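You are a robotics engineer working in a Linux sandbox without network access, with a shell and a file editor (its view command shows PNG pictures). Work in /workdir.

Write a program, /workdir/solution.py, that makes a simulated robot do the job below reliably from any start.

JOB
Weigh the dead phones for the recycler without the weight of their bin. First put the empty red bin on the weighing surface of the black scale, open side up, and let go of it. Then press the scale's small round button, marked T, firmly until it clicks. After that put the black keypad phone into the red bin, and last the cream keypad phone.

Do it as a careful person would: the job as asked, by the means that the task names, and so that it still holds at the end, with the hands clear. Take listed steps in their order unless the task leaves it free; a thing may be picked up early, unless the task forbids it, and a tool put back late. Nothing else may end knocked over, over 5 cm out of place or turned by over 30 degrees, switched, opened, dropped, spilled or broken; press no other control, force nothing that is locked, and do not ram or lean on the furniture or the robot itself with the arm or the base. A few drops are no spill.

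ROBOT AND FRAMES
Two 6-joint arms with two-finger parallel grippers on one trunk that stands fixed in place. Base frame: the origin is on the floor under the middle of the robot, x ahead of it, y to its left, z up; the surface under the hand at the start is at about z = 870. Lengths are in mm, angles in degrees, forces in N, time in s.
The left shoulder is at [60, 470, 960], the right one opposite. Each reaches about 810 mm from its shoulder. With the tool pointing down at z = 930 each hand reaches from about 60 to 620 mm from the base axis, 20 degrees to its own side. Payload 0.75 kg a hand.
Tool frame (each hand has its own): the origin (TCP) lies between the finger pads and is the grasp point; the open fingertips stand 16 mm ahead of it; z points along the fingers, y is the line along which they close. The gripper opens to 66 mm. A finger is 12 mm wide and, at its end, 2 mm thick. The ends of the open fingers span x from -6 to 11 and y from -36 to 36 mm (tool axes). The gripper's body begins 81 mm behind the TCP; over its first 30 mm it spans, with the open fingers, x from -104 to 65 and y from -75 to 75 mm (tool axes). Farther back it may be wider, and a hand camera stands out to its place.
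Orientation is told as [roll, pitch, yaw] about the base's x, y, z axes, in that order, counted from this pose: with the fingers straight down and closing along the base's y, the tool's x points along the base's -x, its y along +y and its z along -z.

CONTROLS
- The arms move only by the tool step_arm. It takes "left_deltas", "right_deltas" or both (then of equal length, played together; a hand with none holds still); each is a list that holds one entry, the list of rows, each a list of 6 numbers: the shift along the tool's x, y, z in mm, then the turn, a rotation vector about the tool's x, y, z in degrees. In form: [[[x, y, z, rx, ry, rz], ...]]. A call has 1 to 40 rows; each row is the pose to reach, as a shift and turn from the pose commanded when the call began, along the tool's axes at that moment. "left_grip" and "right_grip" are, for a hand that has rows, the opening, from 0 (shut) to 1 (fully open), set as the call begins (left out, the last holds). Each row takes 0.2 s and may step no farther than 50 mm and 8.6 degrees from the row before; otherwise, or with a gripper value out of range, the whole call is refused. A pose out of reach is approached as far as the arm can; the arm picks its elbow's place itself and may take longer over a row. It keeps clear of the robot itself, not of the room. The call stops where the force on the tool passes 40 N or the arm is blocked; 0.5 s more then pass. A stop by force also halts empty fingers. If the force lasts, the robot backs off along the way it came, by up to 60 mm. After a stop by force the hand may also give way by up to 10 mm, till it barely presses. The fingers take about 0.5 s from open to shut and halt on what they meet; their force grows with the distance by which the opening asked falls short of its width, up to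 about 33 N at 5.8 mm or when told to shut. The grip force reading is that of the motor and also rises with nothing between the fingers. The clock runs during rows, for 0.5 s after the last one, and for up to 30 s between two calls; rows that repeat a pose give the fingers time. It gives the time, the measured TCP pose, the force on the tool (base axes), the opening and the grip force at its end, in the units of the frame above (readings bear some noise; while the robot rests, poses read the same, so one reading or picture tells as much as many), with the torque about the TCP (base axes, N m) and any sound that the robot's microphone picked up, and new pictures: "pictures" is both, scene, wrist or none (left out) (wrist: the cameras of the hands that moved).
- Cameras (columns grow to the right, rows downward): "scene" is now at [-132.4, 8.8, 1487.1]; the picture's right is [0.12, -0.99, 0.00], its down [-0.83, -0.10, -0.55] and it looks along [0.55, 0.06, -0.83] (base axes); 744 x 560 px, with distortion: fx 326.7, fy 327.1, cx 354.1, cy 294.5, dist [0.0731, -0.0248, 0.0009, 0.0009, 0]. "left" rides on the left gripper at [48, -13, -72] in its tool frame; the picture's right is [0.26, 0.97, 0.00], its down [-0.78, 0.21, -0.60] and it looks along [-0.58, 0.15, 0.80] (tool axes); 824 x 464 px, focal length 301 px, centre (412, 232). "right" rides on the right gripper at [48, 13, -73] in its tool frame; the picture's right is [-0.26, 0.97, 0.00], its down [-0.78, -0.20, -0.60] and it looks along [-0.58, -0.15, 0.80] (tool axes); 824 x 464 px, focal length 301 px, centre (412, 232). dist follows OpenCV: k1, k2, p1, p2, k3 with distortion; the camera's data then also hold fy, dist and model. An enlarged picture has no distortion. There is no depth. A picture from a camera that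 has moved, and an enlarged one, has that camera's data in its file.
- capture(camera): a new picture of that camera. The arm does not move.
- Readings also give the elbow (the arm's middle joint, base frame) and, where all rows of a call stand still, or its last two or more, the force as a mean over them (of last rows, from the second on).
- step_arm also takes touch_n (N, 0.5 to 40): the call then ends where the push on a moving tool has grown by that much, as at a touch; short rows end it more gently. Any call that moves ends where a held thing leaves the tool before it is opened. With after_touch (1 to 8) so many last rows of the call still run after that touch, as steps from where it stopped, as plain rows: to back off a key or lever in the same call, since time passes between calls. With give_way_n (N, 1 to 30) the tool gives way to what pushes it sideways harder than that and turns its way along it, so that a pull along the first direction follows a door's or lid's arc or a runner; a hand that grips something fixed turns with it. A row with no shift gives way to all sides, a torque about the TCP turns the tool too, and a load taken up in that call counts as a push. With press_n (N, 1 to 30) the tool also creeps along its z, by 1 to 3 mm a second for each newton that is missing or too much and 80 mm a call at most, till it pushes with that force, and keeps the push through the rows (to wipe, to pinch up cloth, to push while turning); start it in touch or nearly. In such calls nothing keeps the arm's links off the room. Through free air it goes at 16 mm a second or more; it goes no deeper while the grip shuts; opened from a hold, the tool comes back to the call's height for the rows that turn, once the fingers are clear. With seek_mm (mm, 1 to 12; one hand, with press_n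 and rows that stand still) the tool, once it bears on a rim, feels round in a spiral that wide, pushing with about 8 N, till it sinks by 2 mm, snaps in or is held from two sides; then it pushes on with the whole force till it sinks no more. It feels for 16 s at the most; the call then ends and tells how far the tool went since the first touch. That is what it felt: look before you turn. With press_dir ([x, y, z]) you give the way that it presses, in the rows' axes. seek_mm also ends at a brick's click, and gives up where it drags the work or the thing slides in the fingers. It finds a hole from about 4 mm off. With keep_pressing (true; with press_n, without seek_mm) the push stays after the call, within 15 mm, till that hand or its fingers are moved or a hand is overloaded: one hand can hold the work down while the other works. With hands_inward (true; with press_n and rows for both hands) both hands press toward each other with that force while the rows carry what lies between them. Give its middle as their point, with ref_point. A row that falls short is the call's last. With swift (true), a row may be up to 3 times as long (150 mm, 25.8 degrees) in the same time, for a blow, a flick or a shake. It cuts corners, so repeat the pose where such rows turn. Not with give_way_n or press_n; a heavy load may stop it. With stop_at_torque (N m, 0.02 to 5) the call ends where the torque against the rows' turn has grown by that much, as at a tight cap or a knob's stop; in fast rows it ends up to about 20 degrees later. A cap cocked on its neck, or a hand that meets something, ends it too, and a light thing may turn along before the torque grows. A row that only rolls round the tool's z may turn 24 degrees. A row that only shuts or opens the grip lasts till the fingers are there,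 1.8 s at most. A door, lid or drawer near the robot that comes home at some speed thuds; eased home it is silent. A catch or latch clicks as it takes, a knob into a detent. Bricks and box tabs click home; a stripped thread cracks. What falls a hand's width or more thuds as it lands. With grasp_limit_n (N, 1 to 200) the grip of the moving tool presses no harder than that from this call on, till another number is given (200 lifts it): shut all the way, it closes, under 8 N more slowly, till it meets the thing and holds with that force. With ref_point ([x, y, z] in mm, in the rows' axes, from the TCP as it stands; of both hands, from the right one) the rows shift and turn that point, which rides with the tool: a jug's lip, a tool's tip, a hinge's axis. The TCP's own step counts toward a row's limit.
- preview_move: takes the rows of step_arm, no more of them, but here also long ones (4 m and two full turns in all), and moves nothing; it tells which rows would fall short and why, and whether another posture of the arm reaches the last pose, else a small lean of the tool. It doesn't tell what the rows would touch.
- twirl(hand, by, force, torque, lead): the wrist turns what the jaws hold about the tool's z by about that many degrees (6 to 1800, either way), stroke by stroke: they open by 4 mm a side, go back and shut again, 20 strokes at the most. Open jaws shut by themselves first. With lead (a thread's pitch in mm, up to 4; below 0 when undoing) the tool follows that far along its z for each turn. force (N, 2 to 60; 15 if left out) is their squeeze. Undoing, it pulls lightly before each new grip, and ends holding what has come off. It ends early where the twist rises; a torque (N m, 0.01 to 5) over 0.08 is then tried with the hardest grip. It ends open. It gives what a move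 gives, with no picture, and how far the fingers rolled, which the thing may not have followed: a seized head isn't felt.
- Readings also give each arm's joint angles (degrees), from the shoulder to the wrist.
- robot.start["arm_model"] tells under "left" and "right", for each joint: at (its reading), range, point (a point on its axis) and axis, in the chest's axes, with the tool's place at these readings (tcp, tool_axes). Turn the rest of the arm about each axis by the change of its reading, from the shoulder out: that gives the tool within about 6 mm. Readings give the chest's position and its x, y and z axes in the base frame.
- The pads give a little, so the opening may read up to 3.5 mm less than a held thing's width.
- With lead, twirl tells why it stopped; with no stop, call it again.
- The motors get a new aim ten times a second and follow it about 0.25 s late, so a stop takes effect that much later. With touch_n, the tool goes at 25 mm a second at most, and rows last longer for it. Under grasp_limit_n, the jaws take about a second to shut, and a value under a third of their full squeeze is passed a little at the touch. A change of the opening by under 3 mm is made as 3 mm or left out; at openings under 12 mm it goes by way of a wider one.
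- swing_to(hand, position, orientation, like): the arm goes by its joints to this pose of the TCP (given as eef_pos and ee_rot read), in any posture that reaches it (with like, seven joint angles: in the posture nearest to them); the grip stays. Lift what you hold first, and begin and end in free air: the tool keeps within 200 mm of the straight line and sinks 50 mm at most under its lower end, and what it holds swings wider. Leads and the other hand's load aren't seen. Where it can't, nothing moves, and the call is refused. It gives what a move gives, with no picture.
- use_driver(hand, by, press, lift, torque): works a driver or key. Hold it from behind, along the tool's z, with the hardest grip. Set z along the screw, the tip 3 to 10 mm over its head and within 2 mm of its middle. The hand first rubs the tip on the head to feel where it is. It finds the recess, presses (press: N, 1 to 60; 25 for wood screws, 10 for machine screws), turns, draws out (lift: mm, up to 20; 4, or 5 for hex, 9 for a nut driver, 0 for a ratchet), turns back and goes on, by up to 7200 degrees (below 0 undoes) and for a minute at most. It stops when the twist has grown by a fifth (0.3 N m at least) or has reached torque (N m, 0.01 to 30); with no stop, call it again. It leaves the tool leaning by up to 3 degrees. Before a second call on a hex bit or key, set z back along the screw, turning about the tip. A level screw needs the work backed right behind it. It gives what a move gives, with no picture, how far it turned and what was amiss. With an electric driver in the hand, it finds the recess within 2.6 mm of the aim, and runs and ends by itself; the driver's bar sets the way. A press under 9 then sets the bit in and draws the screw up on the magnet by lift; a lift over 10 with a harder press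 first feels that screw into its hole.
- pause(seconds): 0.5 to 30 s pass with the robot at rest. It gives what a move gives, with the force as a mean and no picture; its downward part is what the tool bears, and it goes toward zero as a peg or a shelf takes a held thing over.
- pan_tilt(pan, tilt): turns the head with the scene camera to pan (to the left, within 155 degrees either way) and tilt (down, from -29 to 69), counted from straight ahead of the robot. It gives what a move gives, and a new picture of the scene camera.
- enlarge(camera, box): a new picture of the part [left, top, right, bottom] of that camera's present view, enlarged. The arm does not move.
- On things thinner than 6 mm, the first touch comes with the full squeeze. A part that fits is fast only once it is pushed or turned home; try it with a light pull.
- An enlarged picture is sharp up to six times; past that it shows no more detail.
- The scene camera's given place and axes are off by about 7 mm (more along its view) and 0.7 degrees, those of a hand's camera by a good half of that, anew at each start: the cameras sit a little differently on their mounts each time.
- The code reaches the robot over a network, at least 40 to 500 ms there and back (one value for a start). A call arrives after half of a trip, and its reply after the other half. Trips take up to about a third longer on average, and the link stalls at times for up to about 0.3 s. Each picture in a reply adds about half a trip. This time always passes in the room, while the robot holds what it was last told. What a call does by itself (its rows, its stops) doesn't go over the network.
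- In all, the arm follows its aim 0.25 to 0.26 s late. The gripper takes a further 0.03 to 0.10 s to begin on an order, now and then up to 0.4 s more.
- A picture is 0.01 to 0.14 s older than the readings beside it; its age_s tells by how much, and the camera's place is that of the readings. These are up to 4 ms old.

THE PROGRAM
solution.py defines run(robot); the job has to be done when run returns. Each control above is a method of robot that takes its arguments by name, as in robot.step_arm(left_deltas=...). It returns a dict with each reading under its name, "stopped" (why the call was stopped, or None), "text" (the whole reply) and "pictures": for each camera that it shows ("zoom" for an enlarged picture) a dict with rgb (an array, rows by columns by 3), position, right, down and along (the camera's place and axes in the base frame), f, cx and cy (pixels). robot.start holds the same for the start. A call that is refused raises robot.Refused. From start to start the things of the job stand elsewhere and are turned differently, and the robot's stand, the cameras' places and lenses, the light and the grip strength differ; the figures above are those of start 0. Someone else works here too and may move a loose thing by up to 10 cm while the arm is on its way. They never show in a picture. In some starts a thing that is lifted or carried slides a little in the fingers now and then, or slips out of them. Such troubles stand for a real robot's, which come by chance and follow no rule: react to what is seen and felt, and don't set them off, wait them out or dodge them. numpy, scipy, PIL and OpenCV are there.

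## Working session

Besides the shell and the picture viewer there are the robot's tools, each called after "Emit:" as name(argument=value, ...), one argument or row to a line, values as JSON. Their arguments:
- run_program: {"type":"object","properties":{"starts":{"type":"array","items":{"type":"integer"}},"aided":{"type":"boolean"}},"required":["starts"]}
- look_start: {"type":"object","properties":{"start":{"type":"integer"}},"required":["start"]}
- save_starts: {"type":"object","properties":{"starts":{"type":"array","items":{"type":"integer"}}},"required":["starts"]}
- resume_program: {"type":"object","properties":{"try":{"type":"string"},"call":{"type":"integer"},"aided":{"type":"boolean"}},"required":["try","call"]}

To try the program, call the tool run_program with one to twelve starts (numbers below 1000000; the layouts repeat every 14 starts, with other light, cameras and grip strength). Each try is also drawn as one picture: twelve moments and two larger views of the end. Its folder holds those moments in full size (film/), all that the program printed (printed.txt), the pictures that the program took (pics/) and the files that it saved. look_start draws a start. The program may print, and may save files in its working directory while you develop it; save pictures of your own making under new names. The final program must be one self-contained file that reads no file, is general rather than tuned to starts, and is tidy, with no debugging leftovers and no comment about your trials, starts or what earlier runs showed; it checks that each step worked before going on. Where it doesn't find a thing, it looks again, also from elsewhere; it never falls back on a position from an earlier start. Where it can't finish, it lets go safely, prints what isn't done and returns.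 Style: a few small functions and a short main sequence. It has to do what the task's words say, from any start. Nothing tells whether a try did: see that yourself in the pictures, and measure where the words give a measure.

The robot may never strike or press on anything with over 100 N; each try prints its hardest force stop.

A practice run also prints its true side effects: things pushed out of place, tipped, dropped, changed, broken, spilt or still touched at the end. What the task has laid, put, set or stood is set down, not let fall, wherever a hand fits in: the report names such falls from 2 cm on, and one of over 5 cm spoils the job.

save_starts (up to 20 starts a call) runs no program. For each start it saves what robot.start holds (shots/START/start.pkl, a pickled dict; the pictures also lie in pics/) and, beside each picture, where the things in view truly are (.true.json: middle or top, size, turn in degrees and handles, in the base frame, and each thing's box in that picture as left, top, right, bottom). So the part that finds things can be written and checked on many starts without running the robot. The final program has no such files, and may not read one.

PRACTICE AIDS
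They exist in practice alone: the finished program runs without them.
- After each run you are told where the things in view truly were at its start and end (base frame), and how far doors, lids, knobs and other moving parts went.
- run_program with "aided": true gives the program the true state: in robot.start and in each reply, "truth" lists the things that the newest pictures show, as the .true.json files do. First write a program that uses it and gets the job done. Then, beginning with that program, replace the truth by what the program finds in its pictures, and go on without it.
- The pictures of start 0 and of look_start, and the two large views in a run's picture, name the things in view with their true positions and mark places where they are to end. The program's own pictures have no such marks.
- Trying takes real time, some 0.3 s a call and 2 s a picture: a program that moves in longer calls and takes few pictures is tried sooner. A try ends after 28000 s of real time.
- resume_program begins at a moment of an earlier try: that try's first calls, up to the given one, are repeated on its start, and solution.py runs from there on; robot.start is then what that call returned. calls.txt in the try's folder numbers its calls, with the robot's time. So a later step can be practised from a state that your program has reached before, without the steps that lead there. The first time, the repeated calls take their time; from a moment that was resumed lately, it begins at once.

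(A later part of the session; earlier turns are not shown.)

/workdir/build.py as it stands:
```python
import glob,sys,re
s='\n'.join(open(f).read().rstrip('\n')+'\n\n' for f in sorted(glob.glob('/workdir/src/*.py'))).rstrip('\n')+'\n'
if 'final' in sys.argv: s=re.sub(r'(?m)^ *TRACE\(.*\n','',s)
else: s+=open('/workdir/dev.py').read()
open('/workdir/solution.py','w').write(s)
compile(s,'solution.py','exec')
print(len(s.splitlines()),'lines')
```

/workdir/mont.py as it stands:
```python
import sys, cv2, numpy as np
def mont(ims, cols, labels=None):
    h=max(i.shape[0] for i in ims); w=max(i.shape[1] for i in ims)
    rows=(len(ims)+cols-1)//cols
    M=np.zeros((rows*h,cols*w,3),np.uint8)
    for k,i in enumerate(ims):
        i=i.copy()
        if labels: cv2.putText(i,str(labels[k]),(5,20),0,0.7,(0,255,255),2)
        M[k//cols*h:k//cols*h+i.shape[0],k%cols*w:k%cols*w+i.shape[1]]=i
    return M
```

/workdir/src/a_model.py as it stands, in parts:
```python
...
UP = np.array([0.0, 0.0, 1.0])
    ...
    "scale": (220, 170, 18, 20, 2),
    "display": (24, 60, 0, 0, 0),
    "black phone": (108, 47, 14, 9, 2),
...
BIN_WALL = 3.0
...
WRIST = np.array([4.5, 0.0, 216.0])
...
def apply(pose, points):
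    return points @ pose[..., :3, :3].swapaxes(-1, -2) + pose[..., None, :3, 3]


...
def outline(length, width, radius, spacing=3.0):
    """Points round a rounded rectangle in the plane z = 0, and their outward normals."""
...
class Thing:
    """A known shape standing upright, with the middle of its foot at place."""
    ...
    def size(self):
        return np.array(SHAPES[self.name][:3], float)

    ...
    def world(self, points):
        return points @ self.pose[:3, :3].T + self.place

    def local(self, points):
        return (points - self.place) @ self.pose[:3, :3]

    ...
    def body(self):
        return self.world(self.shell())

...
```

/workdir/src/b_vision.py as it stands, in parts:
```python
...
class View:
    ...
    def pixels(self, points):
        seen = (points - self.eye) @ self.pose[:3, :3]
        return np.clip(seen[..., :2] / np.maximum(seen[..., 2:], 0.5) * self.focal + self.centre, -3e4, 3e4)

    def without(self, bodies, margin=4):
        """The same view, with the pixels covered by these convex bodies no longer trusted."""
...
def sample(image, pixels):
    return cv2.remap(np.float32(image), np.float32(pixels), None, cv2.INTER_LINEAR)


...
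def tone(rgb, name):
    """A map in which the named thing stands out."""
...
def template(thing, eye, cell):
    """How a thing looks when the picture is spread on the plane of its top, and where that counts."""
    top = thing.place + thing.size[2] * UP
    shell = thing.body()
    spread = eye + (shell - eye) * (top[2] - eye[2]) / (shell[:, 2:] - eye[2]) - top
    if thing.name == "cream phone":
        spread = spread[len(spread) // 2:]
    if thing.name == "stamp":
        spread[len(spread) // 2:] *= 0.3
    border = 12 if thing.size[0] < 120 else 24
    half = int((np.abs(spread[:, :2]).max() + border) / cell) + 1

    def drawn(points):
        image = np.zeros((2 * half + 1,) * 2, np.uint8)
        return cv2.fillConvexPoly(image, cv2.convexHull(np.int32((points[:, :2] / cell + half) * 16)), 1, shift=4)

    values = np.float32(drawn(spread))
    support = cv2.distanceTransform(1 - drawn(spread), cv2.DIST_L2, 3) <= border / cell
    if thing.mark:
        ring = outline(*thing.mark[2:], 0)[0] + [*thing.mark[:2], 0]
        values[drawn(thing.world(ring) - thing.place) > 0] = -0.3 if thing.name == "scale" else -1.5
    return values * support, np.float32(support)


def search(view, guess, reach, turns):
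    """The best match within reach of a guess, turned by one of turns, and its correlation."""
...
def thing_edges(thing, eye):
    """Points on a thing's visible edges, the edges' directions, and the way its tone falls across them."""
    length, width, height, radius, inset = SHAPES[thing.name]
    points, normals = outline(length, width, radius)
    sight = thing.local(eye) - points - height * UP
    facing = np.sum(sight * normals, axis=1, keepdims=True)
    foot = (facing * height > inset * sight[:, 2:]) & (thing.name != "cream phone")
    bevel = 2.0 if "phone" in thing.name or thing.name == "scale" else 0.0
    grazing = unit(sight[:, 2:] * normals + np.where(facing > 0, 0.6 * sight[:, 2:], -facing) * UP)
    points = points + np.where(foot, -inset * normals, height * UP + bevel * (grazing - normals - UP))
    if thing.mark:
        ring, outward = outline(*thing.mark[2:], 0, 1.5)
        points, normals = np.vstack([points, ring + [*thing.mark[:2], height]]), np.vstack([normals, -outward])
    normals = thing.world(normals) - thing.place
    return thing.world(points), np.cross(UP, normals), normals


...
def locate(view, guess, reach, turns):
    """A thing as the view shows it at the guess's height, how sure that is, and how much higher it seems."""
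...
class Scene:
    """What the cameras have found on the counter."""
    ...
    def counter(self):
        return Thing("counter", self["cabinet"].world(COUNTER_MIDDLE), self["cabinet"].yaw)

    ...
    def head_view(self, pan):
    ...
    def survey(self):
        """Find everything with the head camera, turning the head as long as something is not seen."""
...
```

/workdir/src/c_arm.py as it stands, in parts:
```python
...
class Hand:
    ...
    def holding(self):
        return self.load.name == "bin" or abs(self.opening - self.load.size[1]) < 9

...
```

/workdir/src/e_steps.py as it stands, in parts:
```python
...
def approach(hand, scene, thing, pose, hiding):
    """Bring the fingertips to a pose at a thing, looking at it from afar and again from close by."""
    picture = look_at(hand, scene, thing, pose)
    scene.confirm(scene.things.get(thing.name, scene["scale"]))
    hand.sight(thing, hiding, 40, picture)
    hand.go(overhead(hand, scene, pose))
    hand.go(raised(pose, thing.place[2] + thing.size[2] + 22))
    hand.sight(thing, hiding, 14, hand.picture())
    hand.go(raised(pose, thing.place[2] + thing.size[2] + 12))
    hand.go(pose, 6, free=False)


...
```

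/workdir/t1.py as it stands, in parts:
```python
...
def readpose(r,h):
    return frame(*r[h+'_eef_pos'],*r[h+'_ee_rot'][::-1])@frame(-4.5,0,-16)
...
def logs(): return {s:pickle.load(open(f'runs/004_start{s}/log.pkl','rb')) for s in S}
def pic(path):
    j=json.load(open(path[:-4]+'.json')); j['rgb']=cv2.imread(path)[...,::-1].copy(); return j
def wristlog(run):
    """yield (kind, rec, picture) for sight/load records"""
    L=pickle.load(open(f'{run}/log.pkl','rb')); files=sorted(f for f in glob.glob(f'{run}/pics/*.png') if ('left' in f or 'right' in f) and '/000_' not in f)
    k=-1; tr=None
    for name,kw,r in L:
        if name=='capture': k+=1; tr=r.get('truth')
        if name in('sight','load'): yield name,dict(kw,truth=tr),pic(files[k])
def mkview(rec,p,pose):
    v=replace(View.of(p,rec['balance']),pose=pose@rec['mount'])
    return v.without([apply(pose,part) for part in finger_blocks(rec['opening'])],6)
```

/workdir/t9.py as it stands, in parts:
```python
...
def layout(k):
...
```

View /workdir/v/a.jpg

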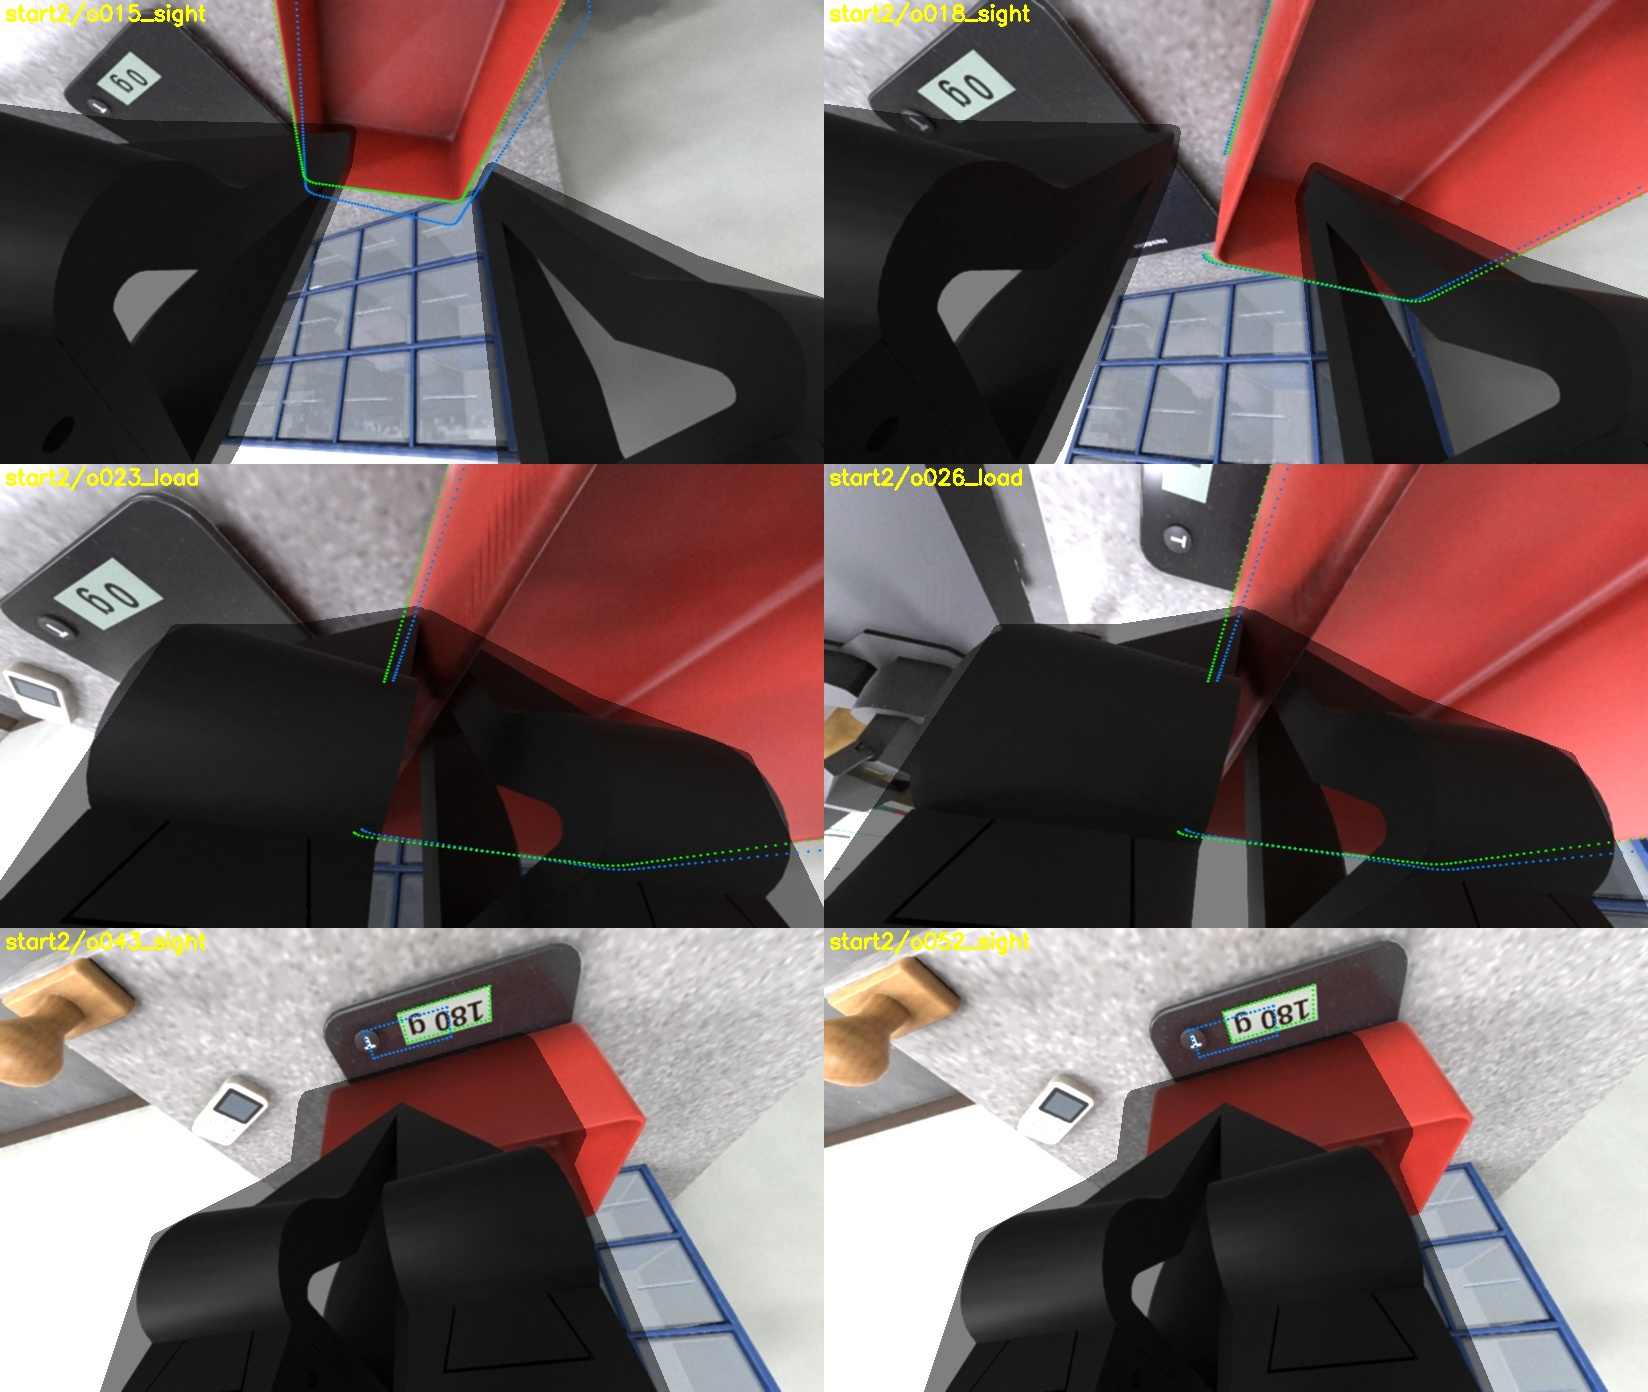

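```bash
cd /workdir; cat > t16.py <<'EOF'
from t1 import *
ims=[]
for kind,rec,p in list(wristlog('runs/006_start2'))[4:5]:
    v=mkview(rec,p,rec['pose']); t=Thing(*rec['thing']); mo=rec['motion']
    v=replace(v,pose=inv(mo)@v.pose)
    G=np.stack(np.meshgrid(np.arange(100,-100,-.2),np.arange(40,-40,-.2),[0.]),-1)[:,:,0][...,[1,0,2]]
    im=np.uint8(np.clip(sample(v.rgb,v.pixels(t.world(G)))*1.3,0,255))[...,::-1].copy()
    cv2.rectangle(im,(500-150,200-60),(500+150,200+60),(0,255,0),1); cv2.circle(im,(500+275,200),45,(0,255,0),1); ims.append(im)
    e=thing_edges(t,v.eye); print(len(e[0]), t.local(e[0]).round(1)[::4])
cv2.imwrite('v/a.jpg',mont(ims,1))
EOF
python t16.py
```

```text
56 [[ 12.  -30.    0. ]
 [ 12.  -17.4   0. ]
 [ 12.   -4.7   0. ]
 [ 12.    7.9   0. ]
 [ 12.   20.5   0. ]
 [ 12.   30.    0. ]
 [ -1.7  30.    0. ]
 [-12.   30.    0. ]
 [-12.   17.4   0. ]
 [-12.    4.7   0. ]
 [-12.   -7.9   0. ]
 [-12.  -20.5   0. ]
 [-12.  -30.    0. ]
 [  1.7 -30.    0. ]]
```

View /workdir/v/a.jpg

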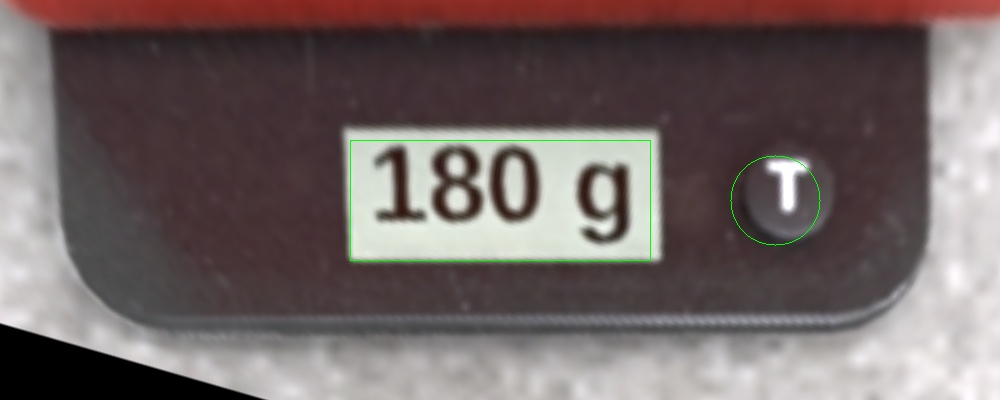

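```bash
cd /workdir; cat > t17.py <<'EOF'
from t1 import *
import sys
rows=[]
for f in sorted(glob.glob('runs/*/log.pkl')):
    for name,kw,r in pickle.load(open(f,'rb')):
        if name!='step_arm': continue
        h='left' if 'left_deltas' in kw else 'right'
        w=apply(readpose(r,h),WRIST[None])[0]-[60,470 if h=='left' else -470,960]
        rows.append((norm(w),norm(r[h+'_wrist_force']),f[5:16],h,r['stopped']))
for lo in (450,500,530,550,560,570,575,580,585,590,595,600):
    hi={450:500,500:530,530:550,550:560,560:570,600:620}.get(lo,lo+5)
    x=sorted([(round(r[1]),r[2][4:].strip('/l')[5:]+r[3][0]) for r in rows if lo<=r[0]<hi],reverse=True); print(lo,len(x),x[:6])
print([r for r in rows if r[4]])
EOF
python t17.py
```

```text
450 71 [(19, '22l'), (19, '18r'), (18, '2l'), (18, '23r'), (18, '19l'), (18, '16r')]
500 33 [(27, '15r'), (22, '2r'), (22, '2l'), (22, '2l'), (21, '2r'), (21, '2r')]
530 18 [(26, '15r'), (24, '0l'), (22, '23r'), (21, '19r'), (21, '19r'), (21, '18r')]
550 24 [(27, '23r'), (27, '19r'), (27, '18r'), (26, '19r'), (26, '19r'), (26, '15r')]
560 14 [(37, '22r'), (28, '21r'), (28, '0r'), (27, '22l'), (26, '21r'), (25, '22l')]
570 6 [(30, '15r'), (29, '21r'), (24, '22r'), (11, '2l'), (10, '15r'), (3, '2l')]
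575 5 [(31, '0r'), (31, '0r'), (26, '22r'), (24, '22r'), (6, '22r')]
580 2 [(25, '0r'), (21, '0r')]
585 23 [(37, '2l'), (35, '2l'), (34, '15r'), (33, '16r'), (33, '16l'), (30, '19r')]
590 36 [(36, '15r'), (35, '23l'), (34, '16r'), (34, '15r'), (34, '0r'), (32, '18r')]
595 1 [(30, '0r')]
600 2 [(13, '0r'), (9, '0r')]
[(np.float64(559.9923519077206), np.float64(11.614215427655887), '004_start22', 'right', 'stopped in row 2 (right hand): the force on the tool passed its limit at 49 N (the readings are from after the stop); the commanded pose is now the measured one'), (np.float64(540.9982214900031), np.float64(7.37360156233031), '004_start23', 'right', 'stopped in row 1 (right hand): the force on the tool passed its limit at 40 N (the readings are from after the stop); the commanded pose is now the measured one'), (np.float64(531.4059419380628), np.float64(12.501599897613106), '004_start23', 'right', 'stopped in row 3 (right hand): the force on the tool passed its limit at 40 N (the readings are from after the stop); the commanded pose is now the measured one')]
```

```bash
cd /workdir; for s in 22 23; do grep -n -B2 -A1 "stopped" runs/004_start$s/printed.txt | cut -c1-230; echo; done; python - <<'EOF'
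import pickle
for s in (22,23):
    L=pickle.load(open(f'/workdir/runs/004_start{s}/log.pkl','rb'))
    for i,(n,kw,r) in enumerate(L):
        if r.get('stopped'):
            print(s,i,[[round(v) for v in row] for row in kw['right_deltas'][0]], L[i-1][2]['right_eef_pos'],L[i-1][2]['right_ee_rot'],L[i-1][2]['right_joint angles'],'->',r['right_eef_pos'],r['right_joint angles'])
EOF
```

```text
27-29 right t 47.2 aim [ 484. -181. 1020.] err [1.7 0.  3.3] rerr [ 0.6 -0.   0.2] F [-4.4, -3.4, 1.6] open 66.0 0.1 None
28-30 right t 48.6 aim [ 494. -181.  960.] err [ 2.3  5.7 44.2] rerr [ 2.8 -5.5  0.3] F [0.5, 5.7, 36.8] open 66.0 0.1 None
29:31 right t 49.8 aim [ 494. -181.  960.] err [-1.3  6.9 43.5] rerr [ 2.7 -4.9 -0.2] F [-9.9, -5.8, -1.8] open 66.0 0.1 stopped in row 2 (right hand): the force on the tool passed its limit at 49 N (the readings are from after th
30-32 right t 51.2 aim [ 494. -181.  925.] err [ 3.1 -0.4  3.3] rerr [-0.  -0.2  0.9] F [7.0, 5.6, 3.7] open 66.0 0.1 None

27-29 right t 48.0 aim [ 513. -281. 1020.] err [ 0.9 -1.2  1.5] rerr [ 0.2 -0.1 -0. ] F [-23.0, -10.3, -9.3] open 65.8 0.0 None
28-30 right t 49.2 aim [ 523. -281.  960.] err [-1.4  7.4 20.1] rerr [ 0.7 -1.5 -0. ] F [-11.8, -0.9, 18.5] open 65.8 0.0 None
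29:31 right t 50.3 aim [ 523. -281.  960.] err [-2.3  8.7 15. ] rerr [ 0.6 -1.3 -0.1] F [4.5, 3.6, 4.6] open 65.8 0.0 stopped in row 1 (right hand): the force on the tool passed its limit at 40 N (the readings are from after the s
30-32 right t 51.5 aim [ 523. -281.  925.] err [-3.2  9.3 12.6] rerr [ 0.5 -1.1  2.4] F [3.4, 6.8, 9.2] open 65.8 0.1 None
31-33 right t 52.3 aim [ 523. -281.  925.] err [-2.8  9.4 12.1] rerr [ 0.8 -1.1  2.4] F [-10.9, 6.7, 15.4] open 65.8 0.0 None
32:34 right t 53.6 aim [ 513. -281. 1020.] err [  2.2  -5.5 -71.4] rerr [ 4.3  3.6 -0.2] F [11.4, 2.8, 4.3] open 65.8 0.0 stopped in row 3 (right hand): the force on the tool passed its limit at 40 N (the readings are from after t
33-35 right t 54.9 aim [ 513. -281. 1020.] err [ -1.   -0.2 -17.1] rerr [-0.1  2.2  0.4] F [-0.3, 0.0, -8.7] open 65.8 0.1 None

22 31 [[4, -3, 22, 0, 3, 0], [9, -5, 43, 1, 6, 0]] [496.3, -175.3, 1004.2] [0.9, -6.1, 18.3] [34.4, 31.1, 0.0, 55.7, -0.8, 87.1, 16.0] -> [492.7, -174.1, 1003.5] [34.6, 30.9, 0.0, 56.1, -0.5, 87.4, 16.7]
23 31 [[8, 0, 20, -1, 1, 0]] [521.6, -273.6, 980.1] [-1.5, -0.6, 93.0] [23.0, 28.7, 0.0, 64.1, 0.0, 85.6, -70.0] -> [520.7, -272.3, 975.0] [23.2, 28.9, 0.0, 64.7, 0.0, 85.0, -69.7]
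23 34 [[-2, 2, -28, 0, 4, 1], [-5, 4, -55, -1, 7, 2], [-7, 6, -83, -1, 11, 2]] [520.2, -271.6, 937.1] [-1.2, -10.7, 95.6] [19.3, 28.1, 0.0, 74.1, 10.5, 74.3, -78.8] -> [515.2, -286.5, 948.6] [19.8, 29.7, 0.0, 68.6, 5.3, 83.7, -73.7]
```

```bash
cd /workdir; cat > t18.py <<'EOF'
from t9 import *
LG=logs()
data=[(s,LG[s][3][2]['pictures']['scene'],LG[s][4][2]['pictures']['zoom']) for s in S]
for r in ('005_start2','006_start2'): data.append((2,pic(f'runs/{r}/pics/006_scene.png'),pic(f'runs/{r}/pics/007_zoom.png')))
ims=[]
for s,w,z in data:
    class F:
        def pan_tilt(s,**k): return {'pictures':{'scene':w}}
        def enlarge(s,**k): return {'pictures':{'zoom':z}}
    sc=Scene(F()); sc.survey(); T=layout(s%14)[0].things
    v=sc.head_view(2).without([sc[n].body() for n in('bin','scale','cabinet')],2)
    g=Thing('stamp',sc.counter.place)
    t,c,_=locate(v,g,310,[0]); t2,c2,_=locate(v.without([T['stamp'].body()],15),g,310,[0])
    print(s,'stamp' in sc.things,(t.place-sc['scale'].place-T['stamp'].place+T['scale'].place),f'{c:.2f} false {c2:.2f}',sc.counter.local(t2.place))
    p=v.pixels(T['stamp'].place+30*UP).astype(int); box=np.s_[max(p[1]-70,0):p[1]+60,max(p[0]-80,0):p[0]+80]
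    a=np.uint8(np.clip(v.rgb[box],0,255))[...,::-1]; b=np.uint8(255*tone(v.rgb,'stamp')[box]); ims.append(cv2.resize(np.vstack([a,np.dstack([b]*3)]),None,fx=2,fy=2))
cv2.imwrite('v/a.jpg',mont(ims,5))
EOF
python t18.py
```

```text
15 True [10.7  3.8  0. ] 1.01 false 0.00 [-269.2  297.8    0. ]
16 True [18.9  3.7  0. ] 0.68 false 0.00 [-261.   312.7    0. ]
18 True [14.8  0.1  0. ] 1.06 false 0.01 [-320.5  294.     0. ]
19 True [11.3  3.7  0. ] 1.05 false 0.00 [-239.6  270.6    0. ]
21 True [16.6  0.2  0. ] 1.00 false 0.01 [-325.6  260.6    0. ]
22 True [21.3 -0.6  0. ] 0.69 false 0.00 [-302.4 -354.5    0. ]
23 True [13.5 -1.   0. ] 0.93 false 0.00 [-279.5  303.3    0. ]
2 False [17.1  8.1  0. ] 0.44 false 0.00 [-306.2  306.6    0. ]
2 False [17.2  5.8  0. ] 0.54 false 0.00 [-297.7  310.2    0. ]
```

View /workdir/v/a.jpg

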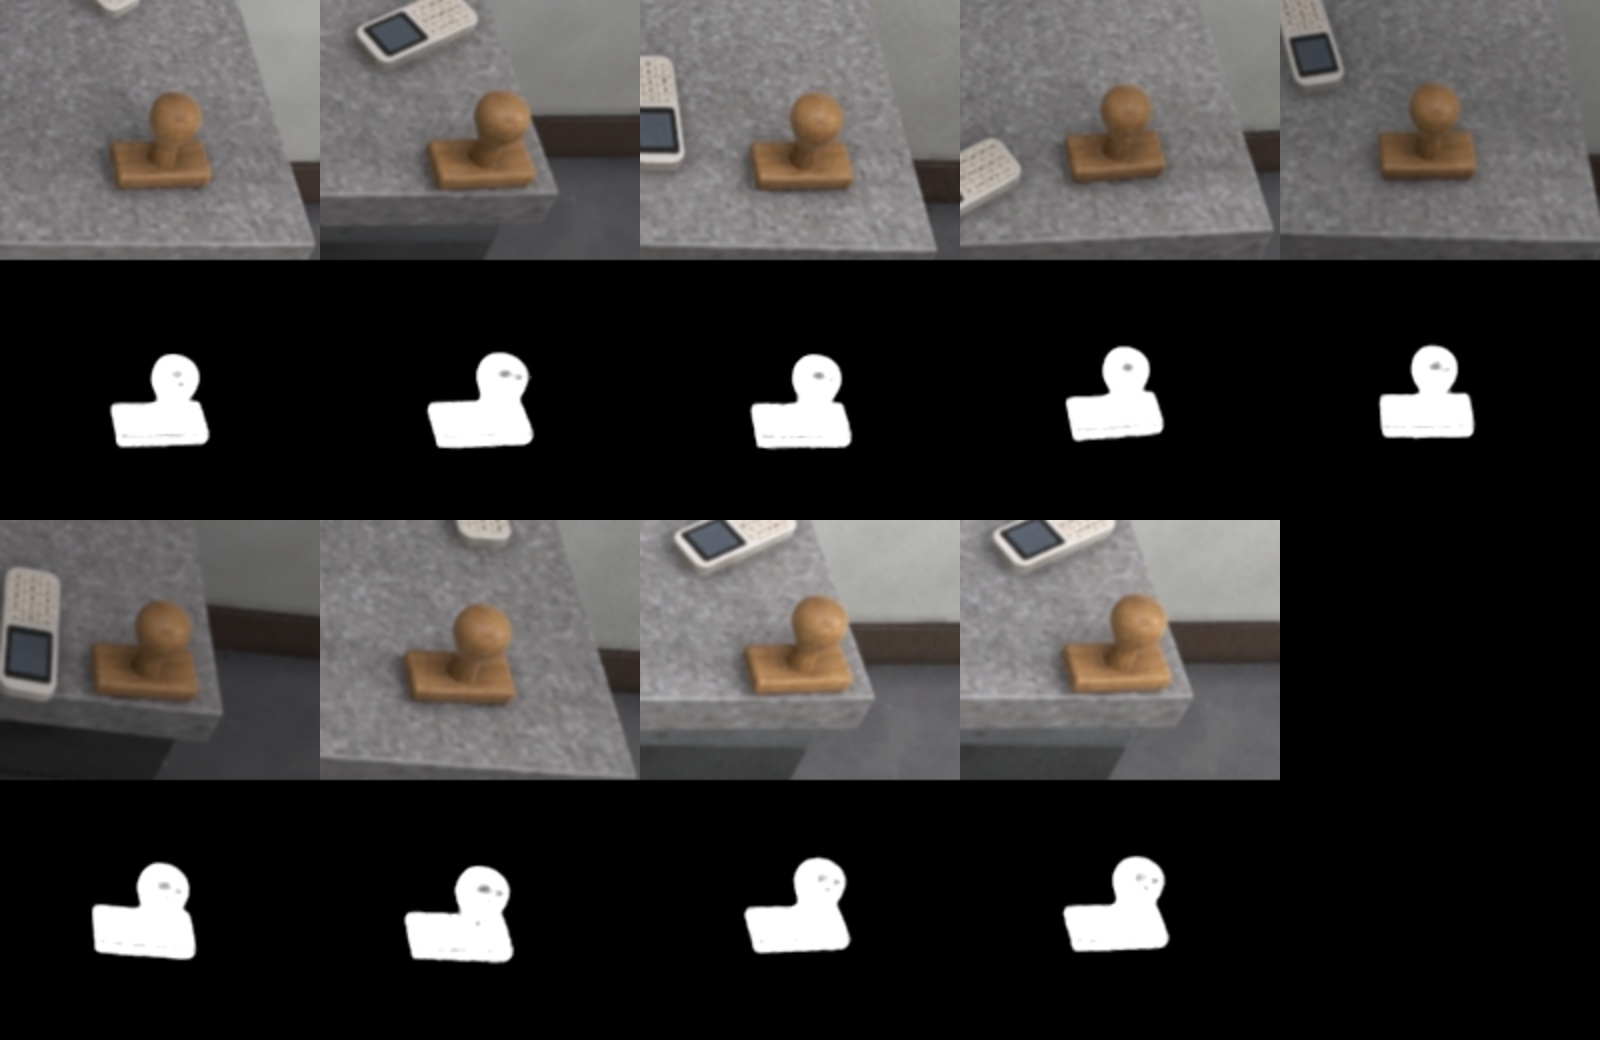

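```bash
cd /workdir; python - <<'EOF'
p='/workdir/src/b_vision.py'; s=open(p).read()
s=s.replace('''    if thing.name == "stamp":
        thing, score = search(view, thing, 20, range(-12, 13, 4))
        return thing, 1.7 * score, 0.0
''','''    if thing.size[2] > 50:
        thing, score = search(view, thing, 60, range(-12, 13, 6))
        if thing.name == "stamp":
            return thing, 1.4 * score, 0.0
''')
s=s.replace("    points, normals = outline(length, width, radius)\n    sight","    points, normals = outline(length, width, radius, min(3, (length + width) / 60))\n    sight")
open(p,'w').write(s)
p='/workdir/src/a_model.py'; s=open(p).read()
s=s.replace('"display": (24, 60, 0, 0, 0)','"display": (25.5, 61, 0, 0, 0)')
open(p,'w').write(s)
p='/workdir/src/c_arm.py'; s=open(p).read()
s=s.replace('''        return self.load.name == "bin" or abs(self.opening - self.load.size[1]) < 9''','''        return self.opening > 0.8 and abs(self.opening - (BIN_WALL if self.load.name == "bin" else self.load.size[1])) < 9''')
open(p,'w').write(s)
p='/workdir/src/e_steps.py'; s=open(p).read()
s=s.replace('scene.things.get(thing.name, scene["scale"])','scene.things.get(thing.name, scene["bin"])').replace("hiding, 14,","hiding, 20,").replace("[], 14,","[], 20,")
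open(p,'w').write(s)
EOF
python t18.py; python build.py
```

```text
15 True [4.7 0.8 0. ] 0.99 false 0.00 [-344.2  298.6    0. ]
16 True [ 9.4 -1.4  0. ] 1.00 false 0.00 [-335.1  322.3    0. ]
18 True [ 8.8 -1.4  0. ] 1.00 false 0.02 [-350.5  292.9    0. ]
19 True [5.5 0.6 0. ] 0.98 false 0.00 [-319.2  288.3    0. ]
21 True [9.6 0.9 0. ] 1.00 false 0.01 [-352.5  250.2    0. ]
22 True [ 8.4 -2.4  0. ] 1.02 false 0.00 [-339.4 -398.2    0. ]
23 True [ 6. -1.  0.] 0.98 false 0.00 [-332.4  313.2    0. ]
2 True [6.6 0.6 0. ] 0.97 false 0.00 [-358.6  310.1    0. ]
2 True [6.7 1.3 0. ] 0.97 false 0.00 [-359.2  310.8    0. ]
1065 lines
```

Emit:
run_program(
  starts=[2],
  aided=true,
)

```text
start 2: the program ran to its end; ended at 297 s after 138 calls; force stops 1, the hardest at 40 N; side effects: none; picture: runs/007_start2/film.png
truly, at the start (base frame, mm): scrap bin middle [432.0, 202.0, 915.0], turned -36.0 degrees; parts scale pan top [456.0, -31.0, 888.0], turned -88.0 degrees; parts scale tare button middle [354.0, -90.0, 889.0], slid to -0.0 (shut 0.0, open 2.0); black keypad phone middle [559.0, -184.0, 877.0], turned 34.0 degrees; cream keypad phone middle [401.0, -240.0, 876.0], turned 29.0 degrees; rubber stamp middle [287.0, -258.0, 909.0], turned 94.0 degrees; parts scale middle [438.0, -31.0, 879.0], turned -88.0 degrees
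truly, at the end (base frame, mm): scrap bin middle [457.0, -35.0, 933.0], turned -87.0 degrees; parts scale tare button middle [354.0, -90.0, 889.0], slid to -0.0 (shut 0.0, open 2.0); black keypad phone middle [459.0, -66.0, 899.0], turned -48.0 degrees; cream keypad phone middle [446.0, 3.0, 898.0], turned 105.0 degrees; rubber stamp middle [287.0, -258.0, 909.0], turned 94.0 degrees
truly, parts that move: parts scale tare button slides from 0 (shut) to 2 (open) mm: -0 at the start, -0 to 2 on the way, -0 at the end; top left parts cabinet drawer slides from 0 (shut) to 125 (open) mm: 0 at the start, 0 to 0 on the way, 0 at the end; middle left parts cabinet drawer slides from 0 (shut) to 125 (open) mm: 0 at the start, 0 to 0 on the way, 0 at the end; top second parts cabinet drawer slides from 0 (shut) to 125 (open) mm: 0 at the start, 0 to 0 on the way, 0 at the end; bottom left parts cabinet drawer slides from 0 (shut) to 125 (open) mm: 0 at the start, 0 to 0 on the way, 0 at the end; middle second parts cabinet drawer slides from 0 (shut) to 125 (open) mm: 0 at the start, 0 to 0 on the way, 0 at the end; bottom second parts cabinet drawer slides from 0 (shut) to 125 (open) mm: 0 at the start, 0 to 0 on the way, 0 at the end; top stock chest drawer slides from 0 (shut) to 445 (open) mm: 0 at the start, 0 to 0 on the way, 0 at the end
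Trying again: Lost bin
Trying again: Trouble the right arm was stopped: stopped in row 5 (right hand): the force on the tool passed its limit at 40 N (the readings are from after the stop); the commanded pose is now the measured one
```

```bash
cd /workdir; cat > lg.py <<'EOF'
import sys,re
# compact log: merge miss lines, drop trivial routes
out=[]
for l in open(sys.argv[1]+'/log.txt'):
    l=re.sub(r'\s+',' ',l.strip()).replace('[ ','[').replace(' ]',']')
    if ' route [[0. 0. 0. 0.3' in l: continue
    if ' miss ' in l: out[-1]+=' | '+l.split(' miss ')[1]; continue
    l=re.sub(r'(\d\.\d\d)\d+',r'\1',l)
    out.append(l)
lo,hi=(int(sys.argv[2]),int(sys.argv[3])) if len(sys.argv)>3 else (0,9999)
brief='b' in sys.argv
for l in out:
    n=l.split()[0]
    if n.isdigit() and lo<=int(n)<=hi:
        if brief and re.match(r'\d+ [lr] \d',l) and 'stopped' not in l and 'sound' not in l.lower(): continue
        print(l[:230])
EOF
python lg.py runs/007_start2 36 200
```

```text
36 l 11 t 79.6 [384.8, -26.2, 958.7] F [-13.5, 15.0, 1.3] o 2.2 | [-0. 0.3 5.1] [-0.6 -0.4 -0.1]
37 l 3 t 81.0 [385.0, -26.2, 952.3] F [-14.3, 16.9, -3.8] o 36.3
38 l 13 t 84.3 [385.0, -24.6, 1019.8] F [4.8, -3.5, -4.2] o 36.3 | [1.1 0.4 -3.9] [0.5 -0.1 0.]
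39 l 2 t 85.3 [385.2, -25.2, 1025.0] F [-5.3, 8.5, -10.1] o 36.3 | [0.3 -0.7 1.3] [-0.2 -0.1 -0.1]
40 l 27 t 91.3 [241.9, 450.7, 1082.5] F [9.3, -2.4, 4.4] o 36.3 | [-3.7 1.7 -0.3] [-1.3 -0.8 0.]
42 SURVEY {'bin': (469, -39, 888, 3), 'scale': (448, -35, 870, 2), 'cabin': (754, 6, 870, 2), 'stamp': (299, -263, 870, 18), 'black': (574, -191, 870, 124), 'cream': (411, -245, 870, 119)}
42 seat [-1.8 -4.7 0.] 0.49
44 SURVEY {'bin': (469, -39, 888, 3), 'scale': (448, -35, 870, 2), 'cabin': (754, 6, 870, 2), 'stamp': (299, -263, 870, 18), 'black': (574, -191, 870, 124), 'cream': (411, -245, 870, 119)}
45 r 3 t 100.1 [255.8, -440.7, 1082.4] F [10.6, 3.0, 7.9] o 0.0
46 r 23 t 105.3 [304.9, -41.5, 1028.2] F [-6.8, -19.0, -7.5] o 0.0 | [-2.6 2.9 -0.4] [-0.4 -0.4 0.1]
49 confirm bin [-0. 0.2 0.] 0.27
49 sight right display moved [-7.4 27.1 4.3 0.6 -0.2 0.3] score 0.74 fit 1.00 prior [0. 0. 0.] [0. 0. 0.]
50 r 7 t 109.6 [351.8, -67.1, 1020.1] F [3.8, 8.5, -0.4] o 0.0 | [-2.6 1.1 -5.4] [-0.9 0.3 -0.1]
51 r 10 t 112.2 [356.3, -68.8, 934.5] F [0.6, 3.2, 5.9] o 0.0 | [2.1 -0.2 4.1] [0.5 -0.4 0.1]
52 sight right display moved [-7.5 -4.9 0.5 1. 0.5 0.8] score 0.64 fit 0.95 prior [8.7 -25.7 -3.9] [-0.3 0.2 -0.6]
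53 r 3 t 113.8 [347.9, -74.4, 917.4] F [9.4, 17.5, -1.0] o 0.0 | [-0.5 -0.4 -2.8] [-0.2 0.1 0.1]
54 r 2 t 114.8 [347.8, -74.5, 912.5] F [1.2, 1.2, 6.2] o 0.0 | [-0.6 -0.4 -0.6] [0.2 0. -0.3]
55 r 1 t 115.7 [348.4, -73.8, 909.2] F [-0.2, 4.4, 13.9] o 0.0 heard: click | [0.1 0.4 4.1] [0.4 -0.2 -0.3]
56 r 1 t 116.5 [346.5, -75.5, 920.4] F [-1.0, -0.8, -9.9] o 0.0 | [-2. -1.5 -2.8] [-0.2 0.4 0.2]
57 r 12 t 119.5 [346.2, -75.4, 1023.2] F [0.1, 0.0, -9.1] o 0.0 | [-0.3 0.1 -2.] [-0. 0.1 -0.]
58 r 21 t 124.4 [240.9, -420.5, 1088.2] F [11.1, 3.2, 6.7] o 0.0 | [-3.6 -0.4 3.6] [1. -0.9 0.1]
60 SURVEY {'bin': (469, -39, 888, 3), 'scale': (448, -35, 870, 2), 'cabin': (754, 6, 870, 2), 'stamp': (299, -263, 870, 18), 'black': (574, -191, 870, 125), 'cream': (411, -245, 870, 119)}
60 PLAN black phone right 27 hold [11.6 0. 3.3 0.2 -8.1 -3.1] bin [0.3 -28.6 3.4 36.3 0.4 0.]
61 r 3 t 132.4 [240.2, -421.0, 1088.2] F [8.3, 0.6, 4.0] o 65.9
62 r 34 t 139.9 [569.6, -205.6, 1026.8] F [-29.6, -11.9, -11.3] o 65.9 | [-1.5 3.2 -7.1] [-0.5 0.9 -0.4]
65 confirm black phone [0.8 -1.9 0.] 0.34
65 sight right black phone moved [-19.9 -3.4 2.6 -2.4 0.2 -0.2] score 0.66 fit 0.94 prior [14.8 -20.3 -3.6] [-1.1 -0.4 -1.6]
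66 r 5 t 143.6 [561.6, -175.5, 1019.9] F [21.0, 10.5, 7.8] o 65.9 | [1.6 0.9 -7.2] [-0.5 0.2 -0.]
67 r 11 t 146.4 [562.8, -173.4, 930.4] F [7.8, 4.4, 6.6] o 65.9 | [0.1 1.6 1.7] [0.4 -0.4 0.5]
68 sight right black phone moved [4.1 0.7 -3.1 -0.6 -0.6 0.2] score 0.68 fit 0.67 prior [2.1 -5.8 -6.3] [-1.1 -0.1 0.9]
69 r 3 t 148.1 [560.2, -171.8, 915.7] F [-13.1, -7.2, 0.0] o 65.9 | [-0.7 0.3 -0.1] [-0.1 0.3 -0.2]
70 r 5 t 149.8 [559.5, -170.8, 887.2] F [32.1, 16.6, 2.8] o 65.5 | [-1.5 1.3 -6.] [0.1 0.7 0.1]
71 r 3 t 151.2 [559.7, -171.2, 887.1] F [33.5, 16.4, 2.8] o 46.2
72 r 8 t 153.5 [559.5, -170.9, 914.7] F [-31.4, -15.5, -6.0] o 46.2 | [-0.3 0.3 -2.4] [0.1 0.3 0.1]
73 load right black phone moved [0.4 0.7 -1.3 -0.2 1.3 0.2] score 0.50 fit 0.67 prior [4.6 -8.6 -3.3] [-1.5 -0.6 1.5]
74 r 13 t 155.2 [558.4, -171.1, 920.1] F [-29.2, -15.4, -7.2] o 46.2 stopped in row 5 (right hand): the force on the tool passed its limit at 40 N (the readings are from after the stop); the commanded pose is now the measured one
74 release [0. -0.5 122.6 -0. 0.] 3.70
74 route [[-27.4 -112.5 69.4 0.9 -9.5 0.4 29.1 0.7]] 12.48 [12.5 0.]
75 r 10 t 159.9 [557.6, -180.7, 1024.3] F [16.3, 7.7, 7.5] o 46.2 | [1.7 0.6 0.] [-0.1 -0.8 -0.2]
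76 load right black phone moved [6.8 -0.3 -2. -0.1 2.5 -2.] score 0.64 fit 1.00 prior [4.6 -8.6 -3.3] [-1.5 -0.6 1.5]
77 r 3 t 161.5 [558.8, -187.7, 1012.1] F [-24.5, -10.3, -9.0] o 46.2 | [-1.7 -0.1 2.6] [0. -0.3 0.3]
78 r 22 t 166.5 [565.4, -187.0, 890.2] F [-31.7, -13.7, -2.8] o 46.2 | [1.9 -1. 1.1] [-0.3 -0.2 0.2]
79 r 3 t 168.0 [565.5, -186.6, 890.1] F [-12.5, -6.6, 2.2] o 58.1
80 r 24 t 173.4 [565.7, -187.5, 1021.2] F [0.7, 1.6, -7.0] o 58.1 | [3.7 0.8 -3.1] [0. 0. -0.1]
81 r 2 t 174.7 [564.5, -188.1, 1023.5] F [12.8, 6.0, -0.9] o 58.1 | [-1.1 -0.6 -0.8] [-0.1 0.2 -0.1]
82 r 34 t 182.1 [250.3, -432.7, 1089.1] F [10.7, 4.1, 7.2] o 58.1 | [-4.4 -0.6 4.8] [0.5 -1.3 0.1]
84 SURVEY {'bin': (469, -39, 888, 3), 'scale': (448, -35, 870, 2), 'cabin': (754, 6, 870, 2), 'stamp': (299, -263, 870, 18), 'black': (580, -206, 870, 125), 'cream': (411, -245, 870, 119)}
84 PLAN black phone right 28 hold [12.2 0. 3.3 -0.2 -6.6 -3.3] bin [-0.4 -30.6 3.6 36.9 -0.5 -0.]
85 r 3 t 188.6 [249.6, -432.9, 1089.1] F [10.0, 2.9, 7.6] o 65.9
86 r 34 t 196.0 [584.6, -230.6, 1027.2] F [-28.7, -10.2, -11.7] o 65.9 | [-0.4 1.3 -7.3] [-0.6 0.9 -0.]
89 confirm black phone [0. -0.1 0.] 0.51
89 sight right black phone moved [-3.2 -0.6 -1.2 0.4 1.2 -0.9] score 0.70 fit 0.86 prior [4.6 -8.6 -3.3] [-1.5 -0.6 1.5]
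90 r 6 t 199.8 [563.2, -189.4, 1020.9] F [-26.3, -12.8, -11.8] o 65.9 | [0.7 -1.2 -2.7] [-0.3 0.1 0.1]
91 r 11 t 202.7 [565.5, -185.5, 927.0] F [-26.1, -13.6, -4.4] o 65.9 | [0.5 1.4 1.9] [0.1 -0.4 0.1]
92 sight right black phone moved [3.3 -0.1 -0.5 0.3 -0.2 -0.1] score 0.70 fit 0.75 prior [5.5 -7.6 -2.7] [-1. 0.8 1.1]
93 r 3 t 204.2 [563.9, -183.1, 910.4] F [24.1, 11.6, 4.5] o 65.9 | [0.6 1.3 -4.2] [-0.1 0.1 0.1]
94 r 5 t 205.9 [561.8, -183.2, 887.2] F [30.2, 16.3, 3.4] o 65.9 | [-1.7 1.2 -4.8] [-0.2 0.6 0.]
95 r 3 t 207.3 [561.9, -183.3, 887.3] F [14.5, 7.5, -0.4] o 46.2
96 r 8 t 209.6 [561.7, -182.6, 920.6] F [-16.8, -8.2, -8.5] o 46.2 | [-0.2 0.8 3.3] [0.3 -0.1 -0.2]
97 load right black phone moved [2.2 0.9 -0.8 -0.1 1.9 0.1] score 0.53 fit 0.80 prior [7.3 -10.2 -2.3] [-1.2 0.7 0.8]
98 r 12 t 213.0 [558.8, -184.7, 1011.6] F [7.4, 4.5, -5.1] o 46.2 | [-0.7 -0.9 -11.6] [-0.6 1.2 -0.1]
99 r 23 t 218.3 [414.1, -58.3, 1127.0] F [-6.7, -9.7, -7.1] o 46.2 | [-1.3 -1. 2.1] [0. -0.5 -0.3]
100 load right black phone moved [2.4 -0.3 -0.9 -0.1 0.6 -1.1] score 0.66 fit 0.97 prior [7.3 -10.2 -2.3] [-1.2 0.7 0.8]
100 sight right bin moved [4.9 10.2 3.7 2.2 -1.5 1.3] score 0.60 fit 1.00 prior [7.3 -10.2 -2.3] [-1.2 0.7 0.8]
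100 release [-0. -0.2 38.3 3.7 0.] 16.37
101 r 8 t 221.5 [470.2, -46.8, 1028.1] F [-21.5, -21.0, -10.0] o 46.2 | [1.2 2.5 2.6] [0.4 -0.8 0.3]
102 load right black phone moved [0.4 -0.1 -0.4 -0.1 -0.4 -0.7] score 0.54 fit 0.92 prior [7. -13.3 -3.9] [-2.6 2.2 -1.5]
102 sight right bin moved [-1.7 0.3 -1.6 -0.4 -1.3 -0.5] score 0.62 fit 0.91 prior [7. -13.3 -3.9] [-2.6 2.2 -1.5]
103 r 3 t 223.3 [466.0, -48.9, 1010.2] F [-0.5, -1.6, 2.8] o 46.2 | [1.4 -1.3 0.8] [-0.1 -0. -0.]
104 r 18 t 227.5 [465.9, -47.3, 913.7] F [6.0, 4.5, 9.1] o 46.2 | [0.1 -0.9 1.3] [0.1 0.2 -0.]
105 r 3 t 228.9 [465.5, -47.6, 910.4] F [-0.5, -0.7, 4.3] o 58.1
106 r 20 t 233.6 [461.3, -48.0, 1026.8] F [12.1, 12.1, 2.6] o 58.1 | [-2.8 1.3 2.4] [0. 0.4 0.2]
107 r 6 t 235.5 [420.4, -89.0, 1049.8] F [17.0, 18.9, 8.3] o 58.1 | [0.3 -1.8 -1.8] [0.1 -0.1 -0.]
108 stowed black phone [-26.3 -21.7 0.] 29.4 certainty 0.05
109 r 2 t 237.0 [420.4, -88.8, 1049.4] F [18.2, 18.4, 8.1] o 58.1 | [0. 0.2 -0.4] [0.1 -0.2 -0.]
110 r 22 t 242.0 [243.0, -427.3, 1086.6] F [9.2, 3.3, 5.4] o 58.1 | [-3.6 -0.8 2.6] [1.3 -1. 0.]
112 SURVEY {'bin': (468, -40, 888, 3), 'scale': (448, -35, 870, 2), 'cabin': (754, 6, 870, 2), 'stamp': (299, -263, 870, 18), 'black': (470, -68, 891, 41), 'cream': (411, -245, 870, 119)}
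112 PLAN cream phone right 64 hold [5.1 0. 2.8 -179.3 -8.6 2.3] bin [-14.3 40.1 13.8 -172. 2.3 0.]
113 r 3 t 247.9 [242.2, -427.4, 1087.2] F [9.8, 0.4, 7.7] o 55.1
114 r 18 t 252.2 [373.6, -200.6, 1030.0] F [-9.7, -11.3, -4.3] o 55.1 | [-2. 2.1 -1.9] [-0.9 -0.3 -0.3]
117 confirm cream phone [-0. -0. 0.] 0.80
117 sight right cream phone moved [-1.4 -2. -2.4 0.3 0.6 -0.] score 0.78 fit 0.96 prior [11.7 -14.4 -2.8] [-2.2 3.5 -1.]
118 r 5 t 255.9 [397.9, -224.7, 1024.2] F [4.8, 5.7, 5.7] o 55.1 | [0. 3.1 2.9] [0.3 -0.4 0.]
119 r 12 t 258.9 [399.4, -227.5, 918.6] F [0.4, 2.7, 6.1] o 55.1 | [1.4 0.1 -1.7] [-0.3 0.2 0.]
120 sight right cream phone moved [1.7 0.2 1.3 0.6 0.3 0.1] score 0.79 fit 0.92 prior [10.3 -15.3 0.1] [-1.6 3.9 -1.2]
121 r 2 t 260.3 [397.3, -226.6, 909.8] F [3.4, 1.0, 6.2] o 55.1 | [0.4 -0.5 -1.8] [-0. 0.2 -0.3]
122 r 5 t 261.9 [396.2, -225.7, 889.8] F [2.8, 2.0, 6.9] o 55.1 | [-0.7 0.4 -0.6] [-0.1 -0.1 0.2]
123 r 3 t 263.4 [396.3, -225.8, 889.4] F [-4.8, -4.3, 2.9] o 35.1
124 r 8 t 265.6 [395.2, -224.7, 914.1] F [1.4, -0.7, -11.2] o 35.1 | [-1.3 1. -5.3] [-0.3 0.8 0.2]
125 load right cream phone moved [0.7 0.7 -0.1 0.6 -0. 0.1] score 0.82 fit 0.76 prior [11.3 -16.9 -1.2] [-1.3 4. -1.8]
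126 r 12 t 269.0 [393.7, -224.5, 1023.5] F [0.2, 0.0, -9.4] o 35.1 | [-1.5 0.2 0.9] [0.1 -0.1 0.1]
127 r 21 t 274.0 [401.3, -43.5, 1124.2] F [-15.5, -22.1, -17.0] o 35.1 | [-0.5 -1.5 2.2] [-0. -0.5 -0.2]
128 load right cream phone moved [0.1 -0. 0.1 0.1 -0. -0.1] score 0.64 fit 0.81 prior [11.3 -16.9 -1.2] [-1.3 4. -1.8]
128 sight right bin moved [-1.2 1. 3.4 -1.1 -0. 0.5] score 0.71 fit 1.00 prior [11.3 -16.9 -1.2] [-1.3 4. -1.8]
128 release [-0.1 0.3 192. 2.2 9.1] 53.61
129 r 8 t 277.3 [435.9, 14.3, 1026.0] F [-1.0, -0.9, 1.9] o 35.1 | [1.6 2.9 0.3] [0.4 -0.2 0.1]
130 load right cream phone moved [0. -0. 0.1 -0. 0. -0.2] score 0.65 fit 0.81 prior [13. -17. -4.4] [-1.8 4. -0.7]
130 sight right bin moved [0. 0.2 -0.1 0.2 0.1 0.] score 0.52 fit 1.00 prior [13. -17. -4.4] [-1.8 4. -0.7]
131 r 3 t 279.2 [432.7, 8.6, 1005.7] F [3.1, 4.5, 5.0] o 35.1 | [-2.1 -3.7 -5.1] [-1.2 0.6 0.2]
132 r 15 t 282.9 [438.3, 13.3, 923.6] F [-18.8, -26.8, -6.0] o 35.1 | [2.4 -0.5 1.2] [0.1 -0.5 -0.2]
133 r 3 t 284.4 [437.7, 13.9, 924.3] F [-20.6, -26.2, -5.4] o 47.4
134 r 18 t 288.6 [436.1, 13.0, 1022.0] F [20.4, 28.6, 7.9] o 47.4 | [0.1 1.3 -3.6] [-0.1 -0.1 0.1]
135 r 6 t 290.5 [387.4, -23.4, 1042.0] F [15.1, 21.4, 7.8] o 47.4 | [3.1 -1.5 -1.6] [-0.2 -0.4 -0.2]
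136 stowed cream phone [1.8 1.4 0.] -0.4 certainty 0.31
137 r 2 t 291.9 [387.3, -23.5, 1041.7] F [14.6, 20.8, 7.1] o 47.4 | [-0.1 -0.1 -0.3] [-0. 0.1 -0.]
138 r 24 t 297.4 [240.9, -422.3, 1089.7] F [9.9, 4.2, 6.1] o 47.4 | [-4.1 1.5 4.] [1.5 -1.4 0.2]
```

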